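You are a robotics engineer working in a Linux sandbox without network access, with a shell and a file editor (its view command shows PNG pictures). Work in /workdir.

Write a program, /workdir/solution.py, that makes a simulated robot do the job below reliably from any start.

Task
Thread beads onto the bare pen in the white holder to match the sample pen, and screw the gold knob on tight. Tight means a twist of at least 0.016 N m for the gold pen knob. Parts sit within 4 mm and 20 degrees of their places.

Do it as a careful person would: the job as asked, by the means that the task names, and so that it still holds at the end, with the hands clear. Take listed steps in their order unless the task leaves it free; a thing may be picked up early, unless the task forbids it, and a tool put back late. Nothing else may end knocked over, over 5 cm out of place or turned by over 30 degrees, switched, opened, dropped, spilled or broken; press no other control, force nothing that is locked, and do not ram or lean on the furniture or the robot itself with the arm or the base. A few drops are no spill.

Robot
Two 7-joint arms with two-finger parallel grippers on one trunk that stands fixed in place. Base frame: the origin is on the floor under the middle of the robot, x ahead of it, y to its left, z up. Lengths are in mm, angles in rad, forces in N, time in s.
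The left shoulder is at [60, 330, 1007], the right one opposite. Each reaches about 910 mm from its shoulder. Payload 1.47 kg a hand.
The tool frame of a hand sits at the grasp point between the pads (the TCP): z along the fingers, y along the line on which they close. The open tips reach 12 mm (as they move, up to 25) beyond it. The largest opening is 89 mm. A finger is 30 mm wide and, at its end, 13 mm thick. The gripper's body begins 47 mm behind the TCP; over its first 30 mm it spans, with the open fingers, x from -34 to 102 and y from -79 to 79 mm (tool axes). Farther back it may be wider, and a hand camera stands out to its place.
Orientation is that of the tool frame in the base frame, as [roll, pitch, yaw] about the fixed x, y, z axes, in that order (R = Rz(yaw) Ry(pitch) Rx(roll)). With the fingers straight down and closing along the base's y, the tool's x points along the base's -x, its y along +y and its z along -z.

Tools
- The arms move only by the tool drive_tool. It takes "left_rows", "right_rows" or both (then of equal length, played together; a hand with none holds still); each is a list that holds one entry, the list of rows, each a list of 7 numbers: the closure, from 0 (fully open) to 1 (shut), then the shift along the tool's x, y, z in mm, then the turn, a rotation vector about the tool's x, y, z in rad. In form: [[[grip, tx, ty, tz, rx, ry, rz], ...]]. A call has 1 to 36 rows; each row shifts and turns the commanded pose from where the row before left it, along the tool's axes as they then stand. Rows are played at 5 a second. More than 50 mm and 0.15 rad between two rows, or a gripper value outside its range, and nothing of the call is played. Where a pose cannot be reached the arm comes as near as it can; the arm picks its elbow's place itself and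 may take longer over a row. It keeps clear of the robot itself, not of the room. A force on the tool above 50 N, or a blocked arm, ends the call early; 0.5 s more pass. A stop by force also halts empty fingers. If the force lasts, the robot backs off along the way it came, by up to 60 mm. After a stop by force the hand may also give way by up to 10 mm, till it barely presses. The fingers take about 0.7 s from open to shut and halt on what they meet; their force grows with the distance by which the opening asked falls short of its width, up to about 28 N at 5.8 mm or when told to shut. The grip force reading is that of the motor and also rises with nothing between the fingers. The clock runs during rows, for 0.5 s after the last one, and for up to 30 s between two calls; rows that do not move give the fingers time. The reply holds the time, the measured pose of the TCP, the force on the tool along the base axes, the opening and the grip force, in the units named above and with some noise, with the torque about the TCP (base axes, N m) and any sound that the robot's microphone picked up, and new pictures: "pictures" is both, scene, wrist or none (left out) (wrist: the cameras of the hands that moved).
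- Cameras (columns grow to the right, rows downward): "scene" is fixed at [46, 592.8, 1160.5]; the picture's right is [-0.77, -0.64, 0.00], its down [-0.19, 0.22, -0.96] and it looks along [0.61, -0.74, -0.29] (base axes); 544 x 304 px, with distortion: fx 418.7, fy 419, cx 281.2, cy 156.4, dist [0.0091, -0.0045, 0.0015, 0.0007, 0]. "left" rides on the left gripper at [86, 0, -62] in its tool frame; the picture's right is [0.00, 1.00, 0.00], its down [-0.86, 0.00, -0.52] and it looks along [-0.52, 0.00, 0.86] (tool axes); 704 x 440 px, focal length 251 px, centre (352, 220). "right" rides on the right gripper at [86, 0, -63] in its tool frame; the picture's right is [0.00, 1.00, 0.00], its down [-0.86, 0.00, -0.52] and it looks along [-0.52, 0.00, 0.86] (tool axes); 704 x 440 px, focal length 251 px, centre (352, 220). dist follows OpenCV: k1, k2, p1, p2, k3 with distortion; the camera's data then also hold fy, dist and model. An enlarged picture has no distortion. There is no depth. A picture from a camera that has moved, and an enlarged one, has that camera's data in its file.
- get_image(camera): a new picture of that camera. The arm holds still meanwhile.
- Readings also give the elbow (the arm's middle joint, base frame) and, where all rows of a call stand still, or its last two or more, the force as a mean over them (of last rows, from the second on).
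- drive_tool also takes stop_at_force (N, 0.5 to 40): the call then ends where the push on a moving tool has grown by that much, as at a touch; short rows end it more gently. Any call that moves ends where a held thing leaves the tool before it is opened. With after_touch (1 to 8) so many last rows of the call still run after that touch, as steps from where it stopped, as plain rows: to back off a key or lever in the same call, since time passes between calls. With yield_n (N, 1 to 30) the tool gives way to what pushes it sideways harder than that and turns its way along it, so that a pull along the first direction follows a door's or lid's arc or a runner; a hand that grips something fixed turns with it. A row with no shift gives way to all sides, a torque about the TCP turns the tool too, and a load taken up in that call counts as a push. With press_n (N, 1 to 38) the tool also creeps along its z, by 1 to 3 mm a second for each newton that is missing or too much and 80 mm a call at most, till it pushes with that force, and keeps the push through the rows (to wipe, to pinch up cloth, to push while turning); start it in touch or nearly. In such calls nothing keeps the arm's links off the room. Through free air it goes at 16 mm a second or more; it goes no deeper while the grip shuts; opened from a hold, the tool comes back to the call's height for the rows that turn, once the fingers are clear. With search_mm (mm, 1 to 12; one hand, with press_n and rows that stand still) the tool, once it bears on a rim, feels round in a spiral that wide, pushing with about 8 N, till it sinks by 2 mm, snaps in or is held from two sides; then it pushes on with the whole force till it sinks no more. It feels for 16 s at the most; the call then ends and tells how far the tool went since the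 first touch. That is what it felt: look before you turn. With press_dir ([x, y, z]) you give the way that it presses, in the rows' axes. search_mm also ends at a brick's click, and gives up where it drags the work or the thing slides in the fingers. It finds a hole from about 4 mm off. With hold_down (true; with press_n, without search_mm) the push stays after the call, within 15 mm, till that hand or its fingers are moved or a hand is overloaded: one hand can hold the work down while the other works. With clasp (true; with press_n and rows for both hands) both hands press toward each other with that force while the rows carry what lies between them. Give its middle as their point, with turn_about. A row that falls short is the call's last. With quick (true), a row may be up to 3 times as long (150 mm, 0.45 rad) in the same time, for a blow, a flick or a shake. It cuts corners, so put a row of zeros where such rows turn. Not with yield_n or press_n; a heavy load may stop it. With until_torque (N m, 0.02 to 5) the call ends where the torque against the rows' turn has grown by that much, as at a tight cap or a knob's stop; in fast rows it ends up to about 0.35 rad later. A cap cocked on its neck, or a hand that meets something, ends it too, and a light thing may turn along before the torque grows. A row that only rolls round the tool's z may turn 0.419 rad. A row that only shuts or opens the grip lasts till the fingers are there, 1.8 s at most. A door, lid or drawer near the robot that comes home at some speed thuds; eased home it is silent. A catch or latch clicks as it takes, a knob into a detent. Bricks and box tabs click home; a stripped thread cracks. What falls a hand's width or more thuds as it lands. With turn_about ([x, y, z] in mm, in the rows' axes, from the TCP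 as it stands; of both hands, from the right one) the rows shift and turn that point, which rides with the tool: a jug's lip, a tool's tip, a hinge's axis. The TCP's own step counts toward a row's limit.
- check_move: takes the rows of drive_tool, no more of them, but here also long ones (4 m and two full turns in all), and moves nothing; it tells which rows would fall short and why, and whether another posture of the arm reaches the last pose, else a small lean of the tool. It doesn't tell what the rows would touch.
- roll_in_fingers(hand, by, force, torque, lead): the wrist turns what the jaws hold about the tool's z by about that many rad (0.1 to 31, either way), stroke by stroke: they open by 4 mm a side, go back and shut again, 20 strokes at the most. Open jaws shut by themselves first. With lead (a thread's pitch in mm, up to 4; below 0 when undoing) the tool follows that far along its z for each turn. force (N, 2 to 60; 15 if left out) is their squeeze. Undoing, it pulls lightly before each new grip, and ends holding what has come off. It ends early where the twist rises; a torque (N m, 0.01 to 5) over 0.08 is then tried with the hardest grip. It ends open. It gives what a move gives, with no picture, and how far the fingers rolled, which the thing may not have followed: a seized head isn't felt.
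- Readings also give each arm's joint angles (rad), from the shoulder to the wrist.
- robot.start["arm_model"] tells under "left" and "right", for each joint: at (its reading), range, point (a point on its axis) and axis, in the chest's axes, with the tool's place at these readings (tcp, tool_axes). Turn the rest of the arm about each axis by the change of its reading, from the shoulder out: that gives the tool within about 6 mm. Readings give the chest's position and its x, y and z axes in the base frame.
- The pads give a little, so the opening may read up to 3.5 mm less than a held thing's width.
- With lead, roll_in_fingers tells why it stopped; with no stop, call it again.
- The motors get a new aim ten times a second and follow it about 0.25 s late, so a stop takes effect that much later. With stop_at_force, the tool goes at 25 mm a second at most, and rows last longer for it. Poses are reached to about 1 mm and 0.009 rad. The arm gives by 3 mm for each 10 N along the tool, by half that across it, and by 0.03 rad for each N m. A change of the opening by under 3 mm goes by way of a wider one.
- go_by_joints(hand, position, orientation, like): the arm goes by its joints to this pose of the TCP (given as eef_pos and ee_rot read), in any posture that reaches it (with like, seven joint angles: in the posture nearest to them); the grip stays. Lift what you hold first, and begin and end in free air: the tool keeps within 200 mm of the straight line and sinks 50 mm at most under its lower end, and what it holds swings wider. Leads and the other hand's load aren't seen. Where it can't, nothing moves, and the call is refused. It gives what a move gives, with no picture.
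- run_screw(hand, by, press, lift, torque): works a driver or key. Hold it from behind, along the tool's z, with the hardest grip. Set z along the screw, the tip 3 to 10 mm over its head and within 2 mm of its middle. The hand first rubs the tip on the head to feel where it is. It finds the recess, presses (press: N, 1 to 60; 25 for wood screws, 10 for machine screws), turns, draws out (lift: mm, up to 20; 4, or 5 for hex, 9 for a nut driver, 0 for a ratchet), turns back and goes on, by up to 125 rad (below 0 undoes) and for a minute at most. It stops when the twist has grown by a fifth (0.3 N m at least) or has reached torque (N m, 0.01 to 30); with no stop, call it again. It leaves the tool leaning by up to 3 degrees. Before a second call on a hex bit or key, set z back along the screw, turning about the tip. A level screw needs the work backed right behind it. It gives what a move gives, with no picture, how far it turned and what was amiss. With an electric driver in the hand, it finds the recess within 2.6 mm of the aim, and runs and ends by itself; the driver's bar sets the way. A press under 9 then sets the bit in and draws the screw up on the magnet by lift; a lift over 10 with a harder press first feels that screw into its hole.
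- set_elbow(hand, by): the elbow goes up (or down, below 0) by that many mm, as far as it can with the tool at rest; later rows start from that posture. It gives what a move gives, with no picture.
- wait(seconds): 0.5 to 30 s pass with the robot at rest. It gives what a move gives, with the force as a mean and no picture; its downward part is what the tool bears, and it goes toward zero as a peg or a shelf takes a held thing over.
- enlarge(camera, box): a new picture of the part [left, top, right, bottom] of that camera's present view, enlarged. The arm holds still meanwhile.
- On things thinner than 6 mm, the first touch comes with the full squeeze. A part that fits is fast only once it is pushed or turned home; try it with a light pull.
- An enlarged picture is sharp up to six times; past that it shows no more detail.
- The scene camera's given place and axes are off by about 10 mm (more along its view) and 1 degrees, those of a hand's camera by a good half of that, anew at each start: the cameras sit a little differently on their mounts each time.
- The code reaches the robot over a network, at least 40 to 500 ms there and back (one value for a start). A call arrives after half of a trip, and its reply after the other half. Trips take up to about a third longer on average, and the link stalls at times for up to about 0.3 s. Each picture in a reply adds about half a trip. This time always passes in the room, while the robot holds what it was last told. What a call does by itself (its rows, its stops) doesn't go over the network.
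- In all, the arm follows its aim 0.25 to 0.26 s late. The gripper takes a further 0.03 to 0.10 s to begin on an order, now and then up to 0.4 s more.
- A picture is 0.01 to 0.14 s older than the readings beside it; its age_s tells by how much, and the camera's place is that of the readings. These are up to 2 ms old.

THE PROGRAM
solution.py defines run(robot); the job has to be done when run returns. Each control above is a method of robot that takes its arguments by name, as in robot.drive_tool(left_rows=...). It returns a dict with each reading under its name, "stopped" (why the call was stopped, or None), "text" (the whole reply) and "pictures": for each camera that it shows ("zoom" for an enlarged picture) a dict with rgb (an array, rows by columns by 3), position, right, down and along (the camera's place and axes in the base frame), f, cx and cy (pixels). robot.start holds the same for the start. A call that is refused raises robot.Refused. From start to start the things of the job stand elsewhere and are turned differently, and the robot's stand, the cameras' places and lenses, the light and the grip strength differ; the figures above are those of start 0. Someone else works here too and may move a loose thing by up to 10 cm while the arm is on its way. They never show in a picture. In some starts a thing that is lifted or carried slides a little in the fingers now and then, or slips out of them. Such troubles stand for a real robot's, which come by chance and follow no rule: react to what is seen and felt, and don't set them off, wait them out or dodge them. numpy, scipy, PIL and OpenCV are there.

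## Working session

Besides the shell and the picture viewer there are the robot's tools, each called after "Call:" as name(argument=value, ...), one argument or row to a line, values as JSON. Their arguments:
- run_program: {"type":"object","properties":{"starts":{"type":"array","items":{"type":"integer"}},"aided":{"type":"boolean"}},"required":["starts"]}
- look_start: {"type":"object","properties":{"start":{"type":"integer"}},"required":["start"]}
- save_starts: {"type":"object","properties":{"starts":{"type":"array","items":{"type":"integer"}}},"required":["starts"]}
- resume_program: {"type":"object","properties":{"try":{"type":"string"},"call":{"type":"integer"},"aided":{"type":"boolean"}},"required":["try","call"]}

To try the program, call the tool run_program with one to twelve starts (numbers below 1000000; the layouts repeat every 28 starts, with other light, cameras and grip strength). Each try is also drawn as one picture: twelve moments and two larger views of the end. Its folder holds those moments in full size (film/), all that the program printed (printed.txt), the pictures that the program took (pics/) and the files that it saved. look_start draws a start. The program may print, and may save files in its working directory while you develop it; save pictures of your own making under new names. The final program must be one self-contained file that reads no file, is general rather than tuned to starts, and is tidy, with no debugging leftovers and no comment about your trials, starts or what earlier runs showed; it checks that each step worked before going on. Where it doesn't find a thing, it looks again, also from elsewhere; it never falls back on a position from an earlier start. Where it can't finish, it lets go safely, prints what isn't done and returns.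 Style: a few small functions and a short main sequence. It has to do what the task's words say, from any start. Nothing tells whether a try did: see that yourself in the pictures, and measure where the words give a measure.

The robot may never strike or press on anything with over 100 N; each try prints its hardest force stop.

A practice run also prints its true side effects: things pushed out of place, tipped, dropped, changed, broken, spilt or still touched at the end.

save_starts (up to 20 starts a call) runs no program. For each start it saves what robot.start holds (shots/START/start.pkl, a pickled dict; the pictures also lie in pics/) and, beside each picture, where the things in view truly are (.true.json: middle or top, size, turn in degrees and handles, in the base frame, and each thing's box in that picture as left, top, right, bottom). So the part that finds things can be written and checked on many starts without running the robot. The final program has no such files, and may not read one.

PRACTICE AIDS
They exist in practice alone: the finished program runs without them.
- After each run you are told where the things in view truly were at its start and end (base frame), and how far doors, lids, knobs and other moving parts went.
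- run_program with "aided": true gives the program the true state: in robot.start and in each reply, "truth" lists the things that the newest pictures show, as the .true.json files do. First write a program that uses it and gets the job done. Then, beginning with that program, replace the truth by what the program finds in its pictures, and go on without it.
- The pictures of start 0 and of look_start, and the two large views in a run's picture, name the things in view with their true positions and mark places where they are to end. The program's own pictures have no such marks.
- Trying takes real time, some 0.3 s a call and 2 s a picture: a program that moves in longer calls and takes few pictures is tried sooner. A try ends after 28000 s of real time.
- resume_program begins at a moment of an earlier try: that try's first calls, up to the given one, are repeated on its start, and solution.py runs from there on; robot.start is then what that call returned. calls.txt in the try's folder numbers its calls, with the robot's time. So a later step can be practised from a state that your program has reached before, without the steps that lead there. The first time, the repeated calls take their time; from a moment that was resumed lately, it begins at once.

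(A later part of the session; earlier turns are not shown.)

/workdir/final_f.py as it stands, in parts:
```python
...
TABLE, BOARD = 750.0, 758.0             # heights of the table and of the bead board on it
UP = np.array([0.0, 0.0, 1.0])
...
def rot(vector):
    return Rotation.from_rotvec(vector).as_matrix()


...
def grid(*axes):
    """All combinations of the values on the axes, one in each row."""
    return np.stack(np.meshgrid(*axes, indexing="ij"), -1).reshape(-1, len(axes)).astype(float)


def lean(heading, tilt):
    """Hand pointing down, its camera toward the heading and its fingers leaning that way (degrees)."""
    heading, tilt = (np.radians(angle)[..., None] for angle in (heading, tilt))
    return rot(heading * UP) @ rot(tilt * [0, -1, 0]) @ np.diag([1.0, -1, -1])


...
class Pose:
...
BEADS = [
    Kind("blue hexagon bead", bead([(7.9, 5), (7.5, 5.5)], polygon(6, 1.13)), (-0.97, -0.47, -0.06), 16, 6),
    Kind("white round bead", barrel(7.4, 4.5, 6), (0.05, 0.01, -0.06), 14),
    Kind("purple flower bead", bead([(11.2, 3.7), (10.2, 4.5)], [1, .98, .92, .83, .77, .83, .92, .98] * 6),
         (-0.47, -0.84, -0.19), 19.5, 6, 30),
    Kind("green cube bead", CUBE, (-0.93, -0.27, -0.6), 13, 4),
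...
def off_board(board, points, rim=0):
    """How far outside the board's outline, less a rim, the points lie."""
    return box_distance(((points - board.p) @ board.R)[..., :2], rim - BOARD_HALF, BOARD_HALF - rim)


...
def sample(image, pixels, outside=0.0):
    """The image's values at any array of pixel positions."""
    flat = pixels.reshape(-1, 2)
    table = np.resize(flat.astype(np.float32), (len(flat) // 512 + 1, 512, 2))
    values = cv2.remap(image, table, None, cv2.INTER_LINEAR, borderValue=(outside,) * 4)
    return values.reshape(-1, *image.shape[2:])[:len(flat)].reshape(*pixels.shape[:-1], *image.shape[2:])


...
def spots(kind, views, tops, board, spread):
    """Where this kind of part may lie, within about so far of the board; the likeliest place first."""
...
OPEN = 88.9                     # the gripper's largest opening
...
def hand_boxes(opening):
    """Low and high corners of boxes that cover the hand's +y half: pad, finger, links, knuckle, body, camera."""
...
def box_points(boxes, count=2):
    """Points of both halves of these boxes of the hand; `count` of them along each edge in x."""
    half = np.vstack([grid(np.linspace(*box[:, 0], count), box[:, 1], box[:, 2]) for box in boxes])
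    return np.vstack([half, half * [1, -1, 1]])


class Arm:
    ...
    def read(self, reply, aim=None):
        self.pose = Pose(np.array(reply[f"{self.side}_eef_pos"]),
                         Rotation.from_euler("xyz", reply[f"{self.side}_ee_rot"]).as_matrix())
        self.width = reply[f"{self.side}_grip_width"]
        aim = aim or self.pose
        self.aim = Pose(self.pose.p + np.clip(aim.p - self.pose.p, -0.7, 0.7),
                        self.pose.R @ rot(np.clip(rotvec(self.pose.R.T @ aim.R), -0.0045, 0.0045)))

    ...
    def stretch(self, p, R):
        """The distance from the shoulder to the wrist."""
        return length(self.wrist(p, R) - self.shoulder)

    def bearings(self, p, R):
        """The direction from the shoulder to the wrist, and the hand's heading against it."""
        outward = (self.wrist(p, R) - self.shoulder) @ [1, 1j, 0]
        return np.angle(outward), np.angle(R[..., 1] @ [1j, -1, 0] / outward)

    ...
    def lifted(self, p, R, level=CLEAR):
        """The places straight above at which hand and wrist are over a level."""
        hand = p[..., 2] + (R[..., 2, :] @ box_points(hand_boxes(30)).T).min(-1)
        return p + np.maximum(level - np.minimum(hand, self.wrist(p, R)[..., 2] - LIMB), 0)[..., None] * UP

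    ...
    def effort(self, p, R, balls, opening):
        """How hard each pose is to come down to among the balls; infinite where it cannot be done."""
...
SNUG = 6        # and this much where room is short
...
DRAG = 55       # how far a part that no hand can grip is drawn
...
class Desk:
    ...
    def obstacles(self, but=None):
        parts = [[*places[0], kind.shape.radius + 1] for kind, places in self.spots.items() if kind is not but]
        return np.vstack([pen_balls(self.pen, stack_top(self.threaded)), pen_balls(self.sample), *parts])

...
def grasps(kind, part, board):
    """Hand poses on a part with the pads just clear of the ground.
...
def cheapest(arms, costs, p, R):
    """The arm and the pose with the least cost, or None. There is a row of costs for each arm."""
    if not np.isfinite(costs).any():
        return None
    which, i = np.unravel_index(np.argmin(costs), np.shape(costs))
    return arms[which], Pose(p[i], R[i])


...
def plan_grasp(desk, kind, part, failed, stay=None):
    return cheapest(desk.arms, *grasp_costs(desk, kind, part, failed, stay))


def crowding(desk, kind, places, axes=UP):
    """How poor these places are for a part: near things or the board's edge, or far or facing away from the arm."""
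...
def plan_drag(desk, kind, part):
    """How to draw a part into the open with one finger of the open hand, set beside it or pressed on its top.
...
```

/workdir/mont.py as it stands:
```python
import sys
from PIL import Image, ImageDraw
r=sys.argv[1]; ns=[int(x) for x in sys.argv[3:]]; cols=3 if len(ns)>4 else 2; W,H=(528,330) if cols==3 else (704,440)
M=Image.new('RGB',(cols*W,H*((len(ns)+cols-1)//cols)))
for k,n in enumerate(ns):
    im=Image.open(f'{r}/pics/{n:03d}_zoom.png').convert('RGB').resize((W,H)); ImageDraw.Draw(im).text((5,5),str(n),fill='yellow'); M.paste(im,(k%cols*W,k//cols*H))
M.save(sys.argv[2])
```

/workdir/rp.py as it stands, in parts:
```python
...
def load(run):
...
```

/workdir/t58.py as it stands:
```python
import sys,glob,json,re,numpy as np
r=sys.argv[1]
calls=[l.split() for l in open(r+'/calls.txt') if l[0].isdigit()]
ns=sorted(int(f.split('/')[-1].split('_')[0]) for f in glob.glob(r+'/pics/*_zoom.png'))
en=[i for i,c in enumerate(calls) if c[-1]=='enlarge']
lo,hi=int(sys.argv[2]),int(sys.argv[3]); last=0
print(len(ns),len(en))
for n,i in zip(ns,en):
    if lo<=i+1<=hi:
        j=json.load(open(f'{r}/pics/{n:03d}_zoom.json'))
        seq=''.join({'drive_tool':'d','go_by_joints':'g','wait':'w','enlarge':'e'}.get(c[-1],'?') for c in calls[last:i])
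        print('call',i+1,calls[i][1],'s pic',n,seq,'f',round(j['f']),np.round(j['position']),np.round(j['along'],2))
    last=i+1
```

View /workdir/runs/056_start412/film.png

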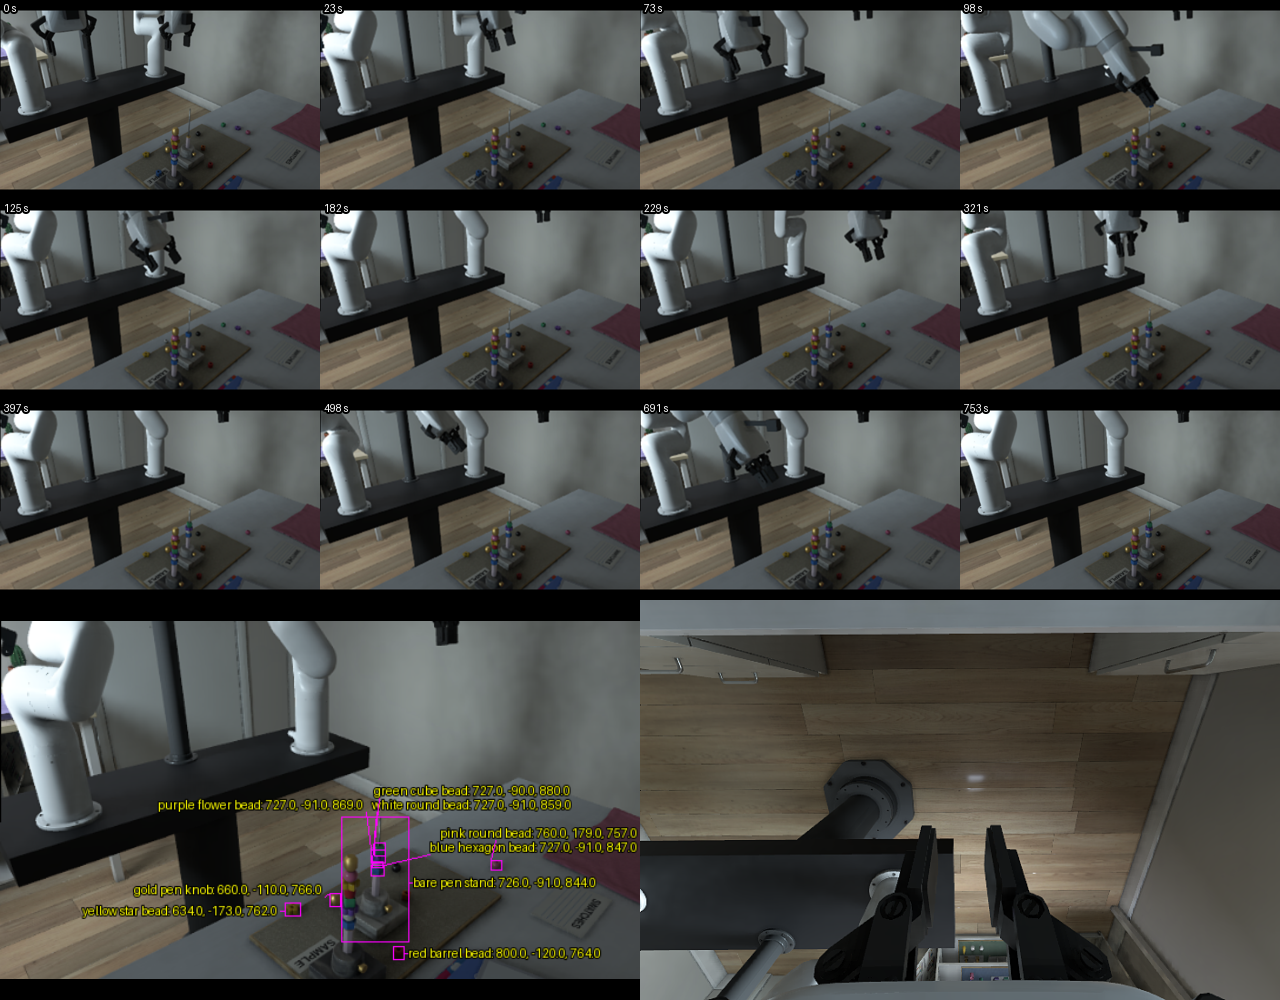

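```bash
cd /workdir; python3 t58.py runs/056_start412 170 510 | cut -c1-130
```

```text
126 126
call 174 257.2 s pic 204 dddddgwd f 627 [ 504.   42. 1125.] [ 0.28 -0.16 -0.95]
call 179 261.7 s pic 209 dgwd f 1511 [ 648.   22. 1120.] [ 0.05 -0.03 -1.  ]
call 184 268.8 s pic 214 dgwd f 1511 [792. -57. 949.] [ 0.13 -0.29 -0.95]
call 193 282.6 s pic 224 dddddgwd f 1511 [ 649.   23. 1121.] [ 0.06 -0.03 -1.  ]
call 197 286.6 s pic 229 dgw f 351 [ 535.  206. 1161.] [ 0.06 -0.01 -1.  ]
call 200 291.2 s pic 232 gw f 351 [ 626.  299. 1154.] [ 0.05 -0.18 -0.98]
call 203 293.9 s pic 235 gw f 351 [ 710.  123. 1128.] [-0.09  0.17 -0.98]
call 206 298.0 s pic 238 gw f 351 [ 616.   60. 1140.] [-0.15 -0.04 -0.99]
call 209 300.8 s pic 241 gw f 351 [ 486.   62. 1155.] [ 0.22 -0.1  -0.97]
call 214 309.4 s pic 247 gwgw f 351 [ 534. -208. 1161.] [ 0.07  0.01 -1.  ]
call 217 314.0 s pic 250 gw f 351 [ 626. -330. 1154.] [ 0.05  0.18 -0.98]
call 220 316.8 s pic 253 gw f 351 [ 710. -139. 1128.] [-0.1  -0.17 -0.98]
call 223 320.9 s pic 257 gw f 351 [ 615.  -49. 1140.] [-0.15  0.04 -0.99]
call 226 323.6 s pic 260 gw f 351 [ 485.  -34. 1155.] [ 0.22  0.1  -0.97]
call 230 329.5 s pic 264 gwd f 1511 [ 657. -202. 1120.] [ 0.06  0.03 -1.  ]
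call 236 339.7 s pic 271 dgwgw f 351 [ 535.  220. 1161.] [ 0.07 -0.01 -1.  ]
call 239 344.3 s pic 274 gw f 351 [ 626.  304. 1154.] [ 0.05 -0.18 -0.98]
call 242 347.1 s pic 277 gw f 351 [ 710.  110. 1128.] [-0.1   0.17 -0.98]
call 245 351.2 s pic 280 gw f 351 [ 616.   69. 1141.] [-0.16 -0.04 -0.99]
call 248 353.9 s pic 283 gw f 351 [ 486.   49. 1155.] [ 0.22 -0.1  -0.97]
call 253 362.4 s pic 289 gwgw f 351 [ 534. -223. 1160.] [ 0.07  0.01 -1.  ]
call 256 367.0 s pic 292 gw f 351 [ 626. -324. 1154.] [ 0.05  0.18 -0.98]
call 259 369.9 s pic 295 gw f 351 [ 710. -137. 1128.] [-0.1  -0.17 -0.98]
call 262 374.1 s pic 298 gw f 351 [ 614.  -58. 1140.] [-0.15  0.04 -0.99]
call 265 377.6 s pic 302 gw f 351 [ 485.  -61. 1155.] [ 0.22  0.11 -0.97]
call 269 391.0 s pic 306 gwd f 1511 [ 656. -204. 1121.] [ 0.06  0.04 -1.  ]
call 275 399.7 s pic 313 dgwgw f 351 [ 535.  238. 1161.] [ 0.06 -0.01 -1.  ]
call 278 403.0 s pic 316 gw f 351 [ 626.  319. 1154.] [ 0.05 -0.18 -0.98]
call 281 405.7 s pic 319 gw f 351 [ 710.  144. 1129.] [-0.1   0.17 -0.98]
call 284 409.9 s pic 322 gw f 351 [ 614.   57. 1140.] [-0.15 -0.04 -0.99]
call 287 412.8 s pic 325 gw f 351 [ 486.   54. 1156.] [ 0.22 -0.1  -0.97]
call 292 421.6 s pic 331 gwgw f 351 [ 534. -204. 1161.] [ 0.07  0.01 -1.  ]
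call 295 426.2 s pic 334 gw f 351 [ 626. -325. 1154.] [ 0.05  0.18 -0.98]
call 298 430.0 s pic 337 gw f 351 [ 709.  -99. 1128.] [-0.09 -0.17 -0.98]
call 301 434.0 s pic 340 gw f 351 [ 615.  -73. 1140.] [-0.15  0.04 -0.99]
call 304 437.4 s pic 343 gw f 351 [ 486.  -64. 1155.] [ 0.21  0.1  -0.97]
call 308 450.7 s pic 348 gwd f 1511 [ 657. -204. 1120.] [ 0.06  0.04 -1.  ]
call 314 461.1 s pic 354 dgwgw f 351 [ 535.  228. 1161.] [ 0.06 -0.01 -1.  ]
call 317 465.7 s pic 357 gw f 351 [ 627.  307. 1154.] [ 0.05 -0.18 -0.98]
call 320 468.6 s pic 360 gw f 351 [ 710.  102. 1129.] [-0.1   0.16 -0.98]
call 323 472.7 s pic 364 gw f 351 [ 615.   42. 1141.] [-0.15 -0.04 -0.99]
call 326 475.5 s pic 367 gw f 351 [ 485.   45. 1155.] [ 0.22 -0.1  -0.97]
call 331 484.2 s pic 372 gwgw f 351 [ 534. -223. 1161.] [ 0.07  0.01 -1.  ]
call 334 488.9 s pic 375 gw f 351 [ 626. -327. 1154.] [ 0.05  0.18 -0.98]
call 337 491.6 s pic 378 gw f 351 [ 710. -141. 1129.] [-0.09 -0.16 -0.98]
call 340 495.8 s pic 381 gw f 351 [ 614.  -46. 1140.] [-0.15  0.04 -0.99]
call 343 498.7 s pic 385 gw f 351 [ 486.  -72. 1156.] [ 0.22  0.1  -0.97]
call 347 511.9 s pic 389 gwd f 1511 [ 657. -205. 1121.] [ 0.06  0.04 -1.  ]
call 353 522.2 s pic 395 dgwgw f 351 [ 535.  194. 1161.] [ 0.06 -0.01 -1.  ]
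call 356 526.8 s pic 399 gw f 351 [ 626.  308. 1154.] [ 0.05 -0.18 -0.98]
call 359 529.6 s pic 402 gw f 351 [ 711.  122. 1128.] [-0.1   0.17 -0.98]
call 362 533.7 s pic 405 gw f 351 [ 615.   59. 1141.] [-0.16 -0.04 -0.99]
call 365 536.4 s pic 408 gw f 351 [ 485.   63. 1155.] [ 0.22 -0.1  -0.97]
call 370 545.1 s pic 413 gwgw f 351 [ 534. -225. 1161.] [ 0.07  0.02 -1.  ]
call 373 549.7 s pic 416 gw f 351 [ 626. -307. 1154.] [ 0.05  0.18 -0.98]
call 376 552.5 s pic 419 gw f 351 [ 710. -116. 1129.] [-0.09 -0.17 -0.98]
call 379 556.6 s pic 423 gw f 351 [ 615.  -36. 1141.] [-0.15  0.04 -0.99]
call 382 559.4 s pic 426 gw f 351 [ 486.  -59. 1156.] [ 0.22  0.1  -0.97]
call 386 572.8 s pic 430 gwd f 1511 [ 657. -204. 1121.] [ 0.06  0.03 -1.  ]
call 392 583.1 s pic 436 dgwgw f 351 [ 535.  206. 1161.] [ 0.06 -0.01 -1.  ]
call 395 587.7 s pic 440 gw f 351 [ 626.  301. 1154.] [ 0.05 -0.18 -0.98]
call 398 590.5 s pic 443 gw f 351 [ 711.  119. 1129.] [-0.1   0.17 -0.98]
call 401 594.6 s pic 446 gw f 351 [ 615.   71. 1141.] [-0.15 -0.04 -0.99]
call 404 597.2 s pic 449 gw f 351 [ 485.   40. 1155.] [ 0.22 -0.1  -0.97]
call 409 605.9 s pic 454 gwgw f 351 [ 534. -222. 1161.] [ 0.07  0.01 -1.  ]
call 412 610.6 s pic 457 gw f 351 [ 626. -326. 1154.] [ 0.04  0.18 -0.98]
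call 415 613.6 s pic 460 gw f 351 [ 711. -123. 1129.] [-0.1  -0.17 -0.98]
call 418 617.9 s pic 464 gw f 351 [ 615.  -36. 1141.] [-0.16  0.04 -0.99]
call 421 620.7 s pic 467 gw f 351 [ 485.  -72. 1155.] [ 0.22  0.1  -0.97]
call 425 634.2 s pic 471 gwd f 1511 [ 658. -204. 1121.] [ 0.05  0.03 -1.  ]
call 431 644.3 s pic 477 dgwgw f 351 [ 534.  204. 1161.] [ 0.07 -0.01 -1.  ]
call 434 648.9 s pic 480 gw f 351 [ 627.  338. 1154.] [ 0.05 -0.18 -0.98]
call 437 651.9 s pic 484 gw f 351 [ 710.  118. 1129.] [-0.09  0.17 -0.98]
call 440 656.0 s pic 487 gw f 351 [ 615.   33. 1141.] [-0.15 -0.04 -0.99]
call 443 659.0 s pic 490 gw f 351 [ 486.   37. 1155.] [ 0.21 -0.1  -0.97]
call 448 665.8 s pic 495 gwgw f 351 [ 535. -236. 1161.] [ 0.06  0.01 -1.  ]
call 451 669.0 s pic 498 gw f 351 [ 626. -315. 1155.] [ 0.04  0.18 -0.98]
call 454 671.9 s pic 501 gw f 351 [ 710. -136. 1129.] [-0.09 -0.17 -0.98]
call 457 676.1 s pic 504 gw f 351 [ 615.  -54. 1141.] [-0.15  0.04 -0.99]
call 460 678.8 s pic 507 gw f 351 [ 485.  -36. 1156.] [ 0.22  0.11 -0.97]
call 464 692.3 s pic 512 gwd f 1511 [ 657. -204. 1121.] [ 0.06  0.04 -1.  ]
call 470 702.6 s pic 518 dgwgw f 351 [ 534.  213. 1161.] [ 0.07 -0.01 -1.  ]
call 473 707.4 s pic 521 gw f 351 [ 626.  321. 1154.] [ 0.05 -0.18 -0.98]
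call 476 710.1 s pic 524 gw f 351 [ 710.  118. 1128.] [-0.1   0.17 -0.98]
call 479 714.2 s pic 527 gw f 351 [ 615.   80. 1140.] [-0.16 -0.04 -0.99]
call 482 716.8 s pic 530 gw f 351 [ 486.   38. 1155.] [ 0.22 -0.1  -0.97]
call 487 725.4 s pic 535 gwgw f 351 [ 534. -214. 1161.] [ 0.07  0.01 -1.  ]
call 490 730.1 s pic 539 gw f 351 [ 626. -317. 1154.] [ 0.05  0.18 -0.98]
call 493 732.8 s pic 542 gw f 351 [ 710. -130. 1129.] [-0.1  -0.16 -0.98]
call 496 736.9 s pic 545 gw f 351 [ 615.  -80. 1141.] [-0.15  0.04 -0.99]
call 499 739.7 s pic 548 gw f 351 [ 486.  -57. 1155.] [ 0.22  0.11 -0.97]
```

```bash
cd /workdir && python3 mont.py runs/056_start412 m1.png 209 214 224 253 264 306
```

```text
(no output)
```

View /workdir/m1.png

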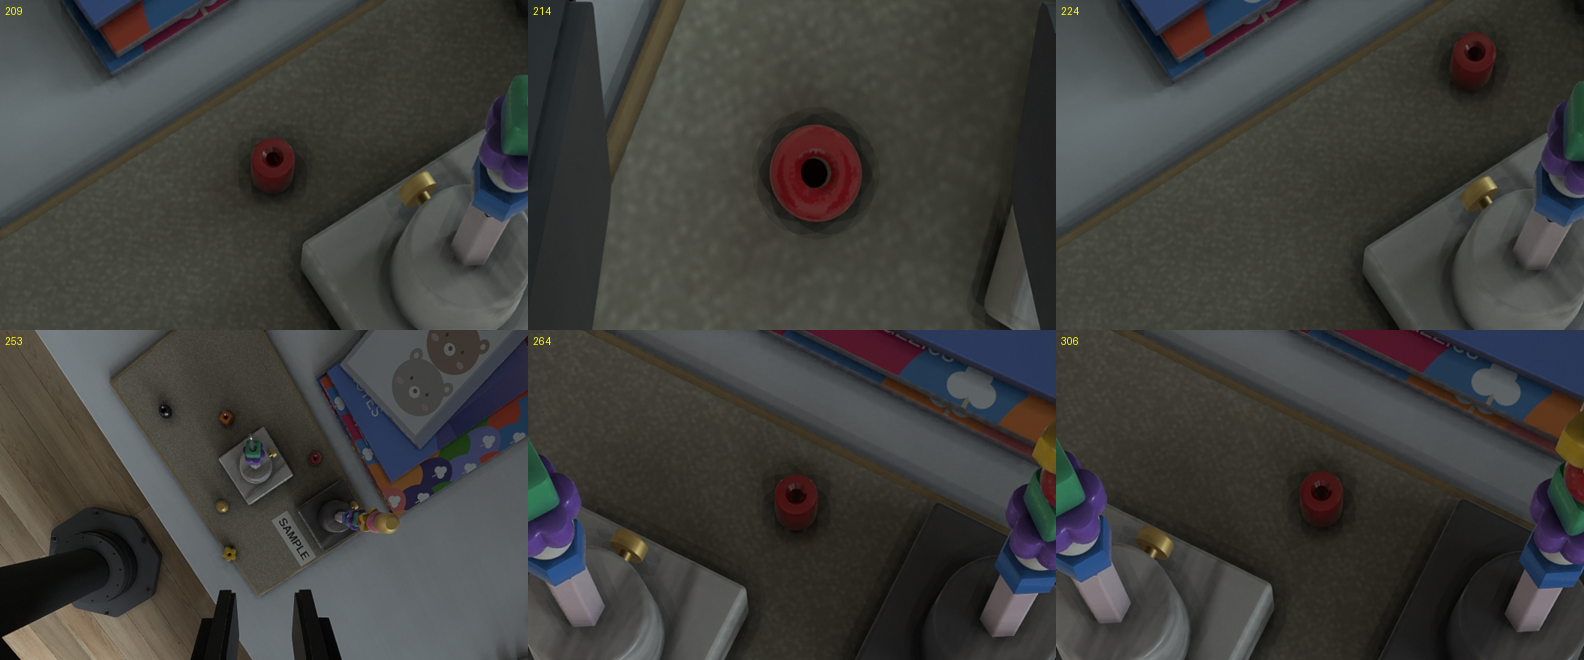

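```bash
cd /workdir && cat > t72.py <<'EOF'
exec(open('rp.py').read())
load('runs/056_start412')
k=BEADS[4]; desk.threaded=BEADS[:4]
for b in BEADS[:4]: del desk.spots[b]
print(desk.pen.p,desk.sample.p,board.p)
part=Pose(np.array([800,-120,764.5])); desk.spots[k]=part.p[None]
print(plan_grasp(desk,k,part,[]),plan_drag(desk,k,part))
p,R,tilt,hold,corners=grasps(k,part,board); ok=hold>2.5; p,R,tilt,hold=p[ok],R[ok],tilt[ok],hold[ok]
for arm in desk.arms:
    st=np.array([arm.stretch(p,R),arm.stretch(arm.lifted(p,R),R)]); roll=abs(arm.bearings(p,R)[1])
    room=np.concatenate([arm.room(p[i:i+400],R[i:i+400],desk.obstacles(but=k),k.width+SNUG) for i in range(0,len(p),400)])
    for lim in (620,638,645,650,660,680):
        for which in (0,1):
            m=((st.max(0) if which else st[0])<lim)&(roll<2.7)
            if m.any():
                i=np.flatnonzero(m)[room[m].argmax()]; print(arm.side,lim,which,'room',room[i].round(2),'st',st[:,i],'tilt',tilt[i],'axis',R[i,:,2],'x',R[i,:,0],'roll',roll[i].round(2),'hold',hold[i].round(1))
EOF
python3 t72.py
```

```text
[726.78 -90.27 757.95] [ 784.51 -197.08  757.4 ] [725. -69. 758.]
None None
left 638 0 room -1.2 st [633.77 627.3 ] tilt 50.0 axis [ 0.59 -0.49 -0.64] x [ 0.49 -0.41  0.77] roll 0.17 hold 2.6
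left 638 1 room -1.2 st [633.77 627.3 ] tilt 50.0 axis [ 0.59 -0.49 -0.64] x [ 0.49 -0.41  0.77] roll 0.17 hold 2.6
left 645 0 room -1.2 st [641.59 641.36] tilt 45.0 axis [ 0.54 -0.45 -0.71] x [ 0.54 -0.45  0.71] roll 0.17 hold 2.6
left 645 1 room -1.2 st [641.59 641.36] tilt 45.0 axis [ 0.54 -0.45 -0.71] x [ 0.54 -0.45  0.71] roll 0.17 hold 2.6
left 650 0 room -1.2 st [646.94 648.33] tilt 45.0 axis [ 0.45 -0.54 -0.71] x [ 0.45 -0.54  0.71] roll 0.38 hold 2.6
left 650 1 room -1.2 st [646.94 648.33] tilt 45.0 axis [ 0.45 -0.54 -0.71] x [ 0.45 -0.54  0.71] roll 0.38 hold 2.6
left 660 0 room -1.07 st [657.02 653.6 ] tilt 55.0 axis [ 0.28 -0.77 -0.57] x [ 0.2  -0.54  0.82] roll 0.81 hold 4.0
left 660 1 room -1.07 st [657.02 653.6 ] tilt 55.0 axis [ 0.28 -0.77 -0.57] x [ 0.2  -0.54  0.82] roll 0.81 hold 4.0
left 680 0 room -0.78 st [670.64 676.44] tilt 45.0 axis [ 0.24 -0.66 -0.71] x [ 0.24 -0.66  0.71] roll 0.79 hold 3.9
left 680 1 room -0.78 st [670.64 676.44] tilt 45.0 axis [ 0.24 -0.66 -0.71] x [ 0.24 -0.66  0.71] roll 0.79 hold 3.9
right 620 0 room -0.29 st [619.17 644.82] tilt 20.0 axis [ 0.3   0.17 -0.94] x [0.81 0.47 0.34] roll 0.27 hold 4.0
right 620 1 room -0.72 st [546.51 547.24] tilt 90.0 axis [ 0.61  0.35 -0.71] x [0.61 0.35 0.71] roll 0.29 hold 3.9
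right 638 0 room -0.29 st [632.01 660.64] tilt 15.0 axis [ 0.22  0.13 -0.97] x [0.84 0.48 0.26] roll 0.27 hold 2.8
right 638 1 room -0.36 st [602.25 624.39] tilt 25.0 axis [ 0.37  0.21 -0.91] x [0.78 0.45 0.42] roll 0.28 hold 2.6
right 645 0 room -0.29 st [632.01 660.64] tilt 15.0 axis [ 0.22  0.13 -0.97] x [0.84 0.48 0.26] roll 0.27 hold 2.8
right 645 1 room -0.29 st [619.17 644.82] tilt 20.0 axis [ 0.3   0.17 -0.94] x [0.81 0.47 0.34] roll 0.27 hold 4.0
right 650 0 room -0.29 st [632.01 660.64] tilt 15.0 axis [ 0.22  0.13 -0.97] x [0.84 0.48 0.26] roll 0.27 hold 2.8
right 650 1 room -0.29 st [620.61 646.2 ] tilt 20.0 axis [ 0.3   0.17 -0.94] x [0.81 0.47 0.34] roll 0.27 hold 2.6
right 660 0 room 0.28 st [659.09 689.31] tilt 10.0 axis [ 0.17  0.03 -0.98] x [0.97 0.17 0.17] roll 0.11 hold 4.0
right 660 1 room -0.29 st [620.61 646.2 ] tilt 20.0 axis [ 0.3   0.17 -0.94] x [0.81 0.47 0.34] roll 0.27 hold 2.6
right 680 0 room 0.93 st [679.76 711.27] tilt -10.0 axis [ 0.11 -0.13 -0.98] x [-0.63  0.75 -0.17] roll 1.95 hold 4.0
right 680 1 room -0.29 st [632.01 660.64] tilt 15.0 axis [ 0.22  0.13 -0.97] x [0.84 0.48 0.26] roll 0.27 hold 2.8
```

```bash
cd /workdir && cat > t73.py <<'EOF'
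exec(open('t72.py').read().split('print(plan_grasp')[0])
R=Rotation.random(200000,rng).as_matrix(); R=R[R[:,2,2]<-0.45]
balls=desk.obstacles(but=k); arm=desk.arms[1]
def report(name,p,R,opening):
    st=np.array([arm.stretch(p,R),arm.stretch(arm.lifted(p,R),R)]); roll=abs(arm.bearings(p,R)[1])
    lowest = p[:, 2] + (R[:, 2] @ box_points(hand_boxes(opening)[2:]).T).min(1)
    m=np.flatnonzero((st[0]<638)&(roll<2.7)&(lowest>768))
    room=np.concatenate([arm.room(p[i],R[i],balls,opening) for i in np.array_split(m,len(m)//400+1)])
    for lab,mm in (('lift ok',st[1,m]<638),('any',st[1,m]<999)):
        for j in np.argsort(-room+99*~mm)[:2]:
            i=m[j]; print(name,lab,'room',room[j].round(2),'st',st[:,i].round(),'z',R[i,:,2],'x',R[i,:,0],'y',R[i,:,1],'roll',roll[i].round(2))
for opening in (0,30,OPEN):
    c=box_points(hand_boxes(opening)[:1])@R.transpose(0,2,1); low=c[np.arange(len(R)),c[...,2].argmin(1)]
    report(f'top{opening}',part.p+4*UP-low,R,opening)
for side in (-11,0,11):
    p=part.p-side*R[...,0]-20*R[...,2]
    tips=p[:,None]+box_points(hand_boxes(20)[:2])@R.transpose(0,2,1); ok=tips[...,2].min(1)>758
    report(f'grasp{side}',p[ok],R[ok],20)
EOF
python3 t73.py
```

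```text
[726.78 -90.27 757.95] [ 784.51 -197.08  757.4 ] [725. -69. 758.]
top0 lift ok room -0.18 st [608. 634.] z [ 0.37 -0.01 -0.93] x [-0.2   0.98 -0.09] y [0.91 0.22 0.36] roll 1.51
top0 lift ok room -0.38 st [610. 636.] z [ 0.29  0.22 -0.93] x [-0.36  0.93  0.11] y [0.89 0.31 0.35] roll 1.65
top0 any room 0.24 st [637. 666.] z [ 0.27 -0.04 -0.96] x [-0.42  0.89 -0.16] y [0.87 0.45 0.22] roll 1.75
top0 any room 0.09 st [631. 660.] z [ 0.29 -0.05 -0.96] x [-0.38  0.91 -0.17] y [0.88 0.41 0.25] roll 1.71
top30 lift ok room -0.17 st [608. 631.] z [ 0.42  0.01 -0.91] x [-0.24  0.97 -0.1 ] y [0.88 0.26 0.41] roll 1.56
top30 lift ok room -0.18 st [612. 636.] z [ 0.41  0.01 -0.91] x [-0.29  0.95 -0.12] y [0.87 0.32 0.39] roll 1.63
top30 any room 0.36 st [632. 658.] z [ 0.33  0.03 -0.94] x [-0.52  0.84 -0.16] y [0.79 0.54 0.29] roll 1.89
top30 any room 0.35 st [632. 659.] z [ 0.33  0.04 -0.94] x [-0.49  0.86 -0.14] y [0.81 0.51 0.3 ] roll 1.85
top88.9 lift ok room 0.19 st [617. 635.] z [ 0.51  0.08 -0.86] x [ 0.49 -0.85  0.21] y [-0.71 -0.52 -0.47] roll 1.23
top88.9 lift ok room 0.07 st [619. 637.] z [ 0.43  0.28 -0.86] x [-0.4   0.91  0.1 ] y [0.81 0.3  0.5 ] roll 1.66
top88.9 any room 0.74 st [637. 659.] z [ 0.42  0.07 -0.9 ] x [ 0.54 -0.82  0.19] y [-0.73 -0.56 -0.39] roll 1.21
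top88.9 any room 0.74 st [630. 651.] z [ 0.34  0.32 -0.88] x [-0.58  0.81  0.07] y [0.74 0.49 0.46] roll 1.9
grasp-11 lift ok room -0.8 st [608. 632.] z [ 0.33  0.23 -0.92] x [0.76 0.51 0.4 ] y [ 0.56 -0.83 -0.01] roll 0.36
grasp-11 lift ok room -0.83 st [535. 523.] z [ 0.71  0.38 -0.59] x [0.53 0.26 0.81] y [ 0.47 -0.89 -0.01] roll 0.23
grasp-11 any room -0.35 st [631. 658.] z [ 0.26  0.12 -0.96] x [0.87 0.41 0.29] y [ 0.43 -0.9  -0.  ] roll 0.18
grasp-11 any room -0.48 st [628. 655.] z [ 0.27  0.13 -0.95] x [0.89 0.34 0.3 ] y [ 0.37 -0.93 -0.02] roll 0.12
grasp11 lift ok room -1.2 st [604. 622.] z [ 0.5  -0.25 -0.83] x [-0.74  0.38 -0.56] y [ 0.45  0.89 -0.  ] roll 2.28
grasp11 lift ok room -1.2 st [606. 621.] z [ 0.27  0.56 -0.78] x [-0.34 -0.71 -0.62] y [-0.9   0.43 -0.  ] roll 2.14
grasp11 any room -0.95 st [630. 657.] z [ 0.31 -0.05 -0.95] x [-0.93  0.2  -0.31] y [0.21 0.98 0.02] roll 2.62
grasp11 any room -1.2 st [632. 659.] z [ 0.23  0.2  -0.95] x [-0.69 -0.66 -0.3 ] y [-0.69  0.73 -0.02] roll 2.63
```

```bash
cd /workdir && cat > t74.py <<'EOF'
exec(open('t72.py').read().split('print(plan_grasp')[0])
def plan2(desk, kind, part, banks, DRAG):
    points = part.p + kind.shape.points @ part.R.T
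    ground, top = points[:, 2].min(), points[points[:, 2] > points[:, 2].max() - 1].mean(0)
    heading, tilt, bank, side, turn = grid(range(0, 360, 5), range(0, 56, 5), banks, [-1, 1], range(-45, 360, 45)).T
    R, beside = lean(heading, tilt), turn < 0
    inward, along = side[:, None] * R[..., 1], np.cross(R[..., 1], UP)
    R = rot(np.radians(bank)[:, None] * np.cross(inward, UP)) @ R
    way = (rot(np.radians(np.maximum(turn, 0))[:, None] * UP) @ inward[..., None])[..., 0]
    flank = np.r_[part.p[:2], ground + 1] - 4 * along - (kind.shape.radius + 3) * inward + (bank / 9)[:, None] * UP
    p = np.where(beside[:, None], flank, top - 3 * UP + 3 * inward) + OPEN / 2 * side[:, None] * R[..., 1] - R @ [-15, 0, 12]
    tips = p[:, None] + box_points(hand_boxes(OPEN)[:1], 2) @ R.transpose(0, 2, 1)
    swept = np.hstack([tips, tips + DRAG * way[:, None]])
    low = np.where(swept[..., 2] < BOARD + 0.5, off_board(desk.board, swept), np.inf).min(1) < 2
    climbs = (ground < BOARD - 1) & (off_board(desk.board, part.p + (DRAG + 10) * way) < 5)
    costs = sum(crowding(desk, kind, part.p + k * way) for k in (DRAG / 3, DRAG)) / 2 + 25 * ~beside
    totals = np.tile(np.where(low | climbs, np.inf, costs), (2, 1))
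    for (arm, total), k in product(zip(desk.arms, totals), (0, DRAG / 2, DRAG)):
        ok = np.isfinite(total)
        total[ok] += arm.effort(p[ok] + k * way[ok], R[ok], desk.obstacles(but=kind), OPEN) / 2
    plan, i = cheapest(desk.arms, totals, p, R), totals.min(0).argmin()
    return plan and (plan[0].side,np.isfinite(totals).sum(),totals.min().round(1),heading[i],tilt[i],bank[i],side[i],turn[i],way[i],plan[1].p)
for FARTHEST in (638,645,652):
  for bank in (0,15,25,35):
    for D in (55,25):
        t=time.time(); print(FARTHEST,bank,D,plan2(desk,k,part,[bank],D),round(time.time()-t,1))
EOF
python3 t74.py; grep -n "FARTHEST" -r src | cut -c1-170
```

```text
[726.78 -90.27 757.95] [ 784.51 -197.08  757.4 ] [725. -69. 758.]
638 0 55 None 0.8
638 0 25 None 0.5
638 15 55 None 0.5
638 15 25 None 0.5
638 25 55 None 0.6
638 25 25 None 0.5
638 35 55 None 0.6
638 35 25 None 0.6
645 0 55 None 0.6
645 0 25 None 0.5
645 15 55 None 0.5
645 15 25 None 0.5
645 25 55 None 0.6
645 25 25 None 0.5
645 35 55 None 0.6
645 35 25 None 0.6
652 0 55 None 0.6
652 0 25 None 0.5
652 15 55 None 0.5
652 15 25 None 0.5
652 25 55 None 0.7
652 25 25 None 0.6
652 35 55 None 0.7
652 35 25 None 0.7
src/f_arm.py:7:NEAREST, FARTHEST = 260, 638    # usable distances from a shoulder to its wrist
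src/f_arm.py:90:        within = (stretch.min(0) > NEAREST) & (stretch.max(0) < FARTHEST) & (roll < 2.7) & (lowest > BOARD + 10)
src/f_arm.py:147:        while self.stretch(pose.p, pose.R) > FARTHEST - 18:
```

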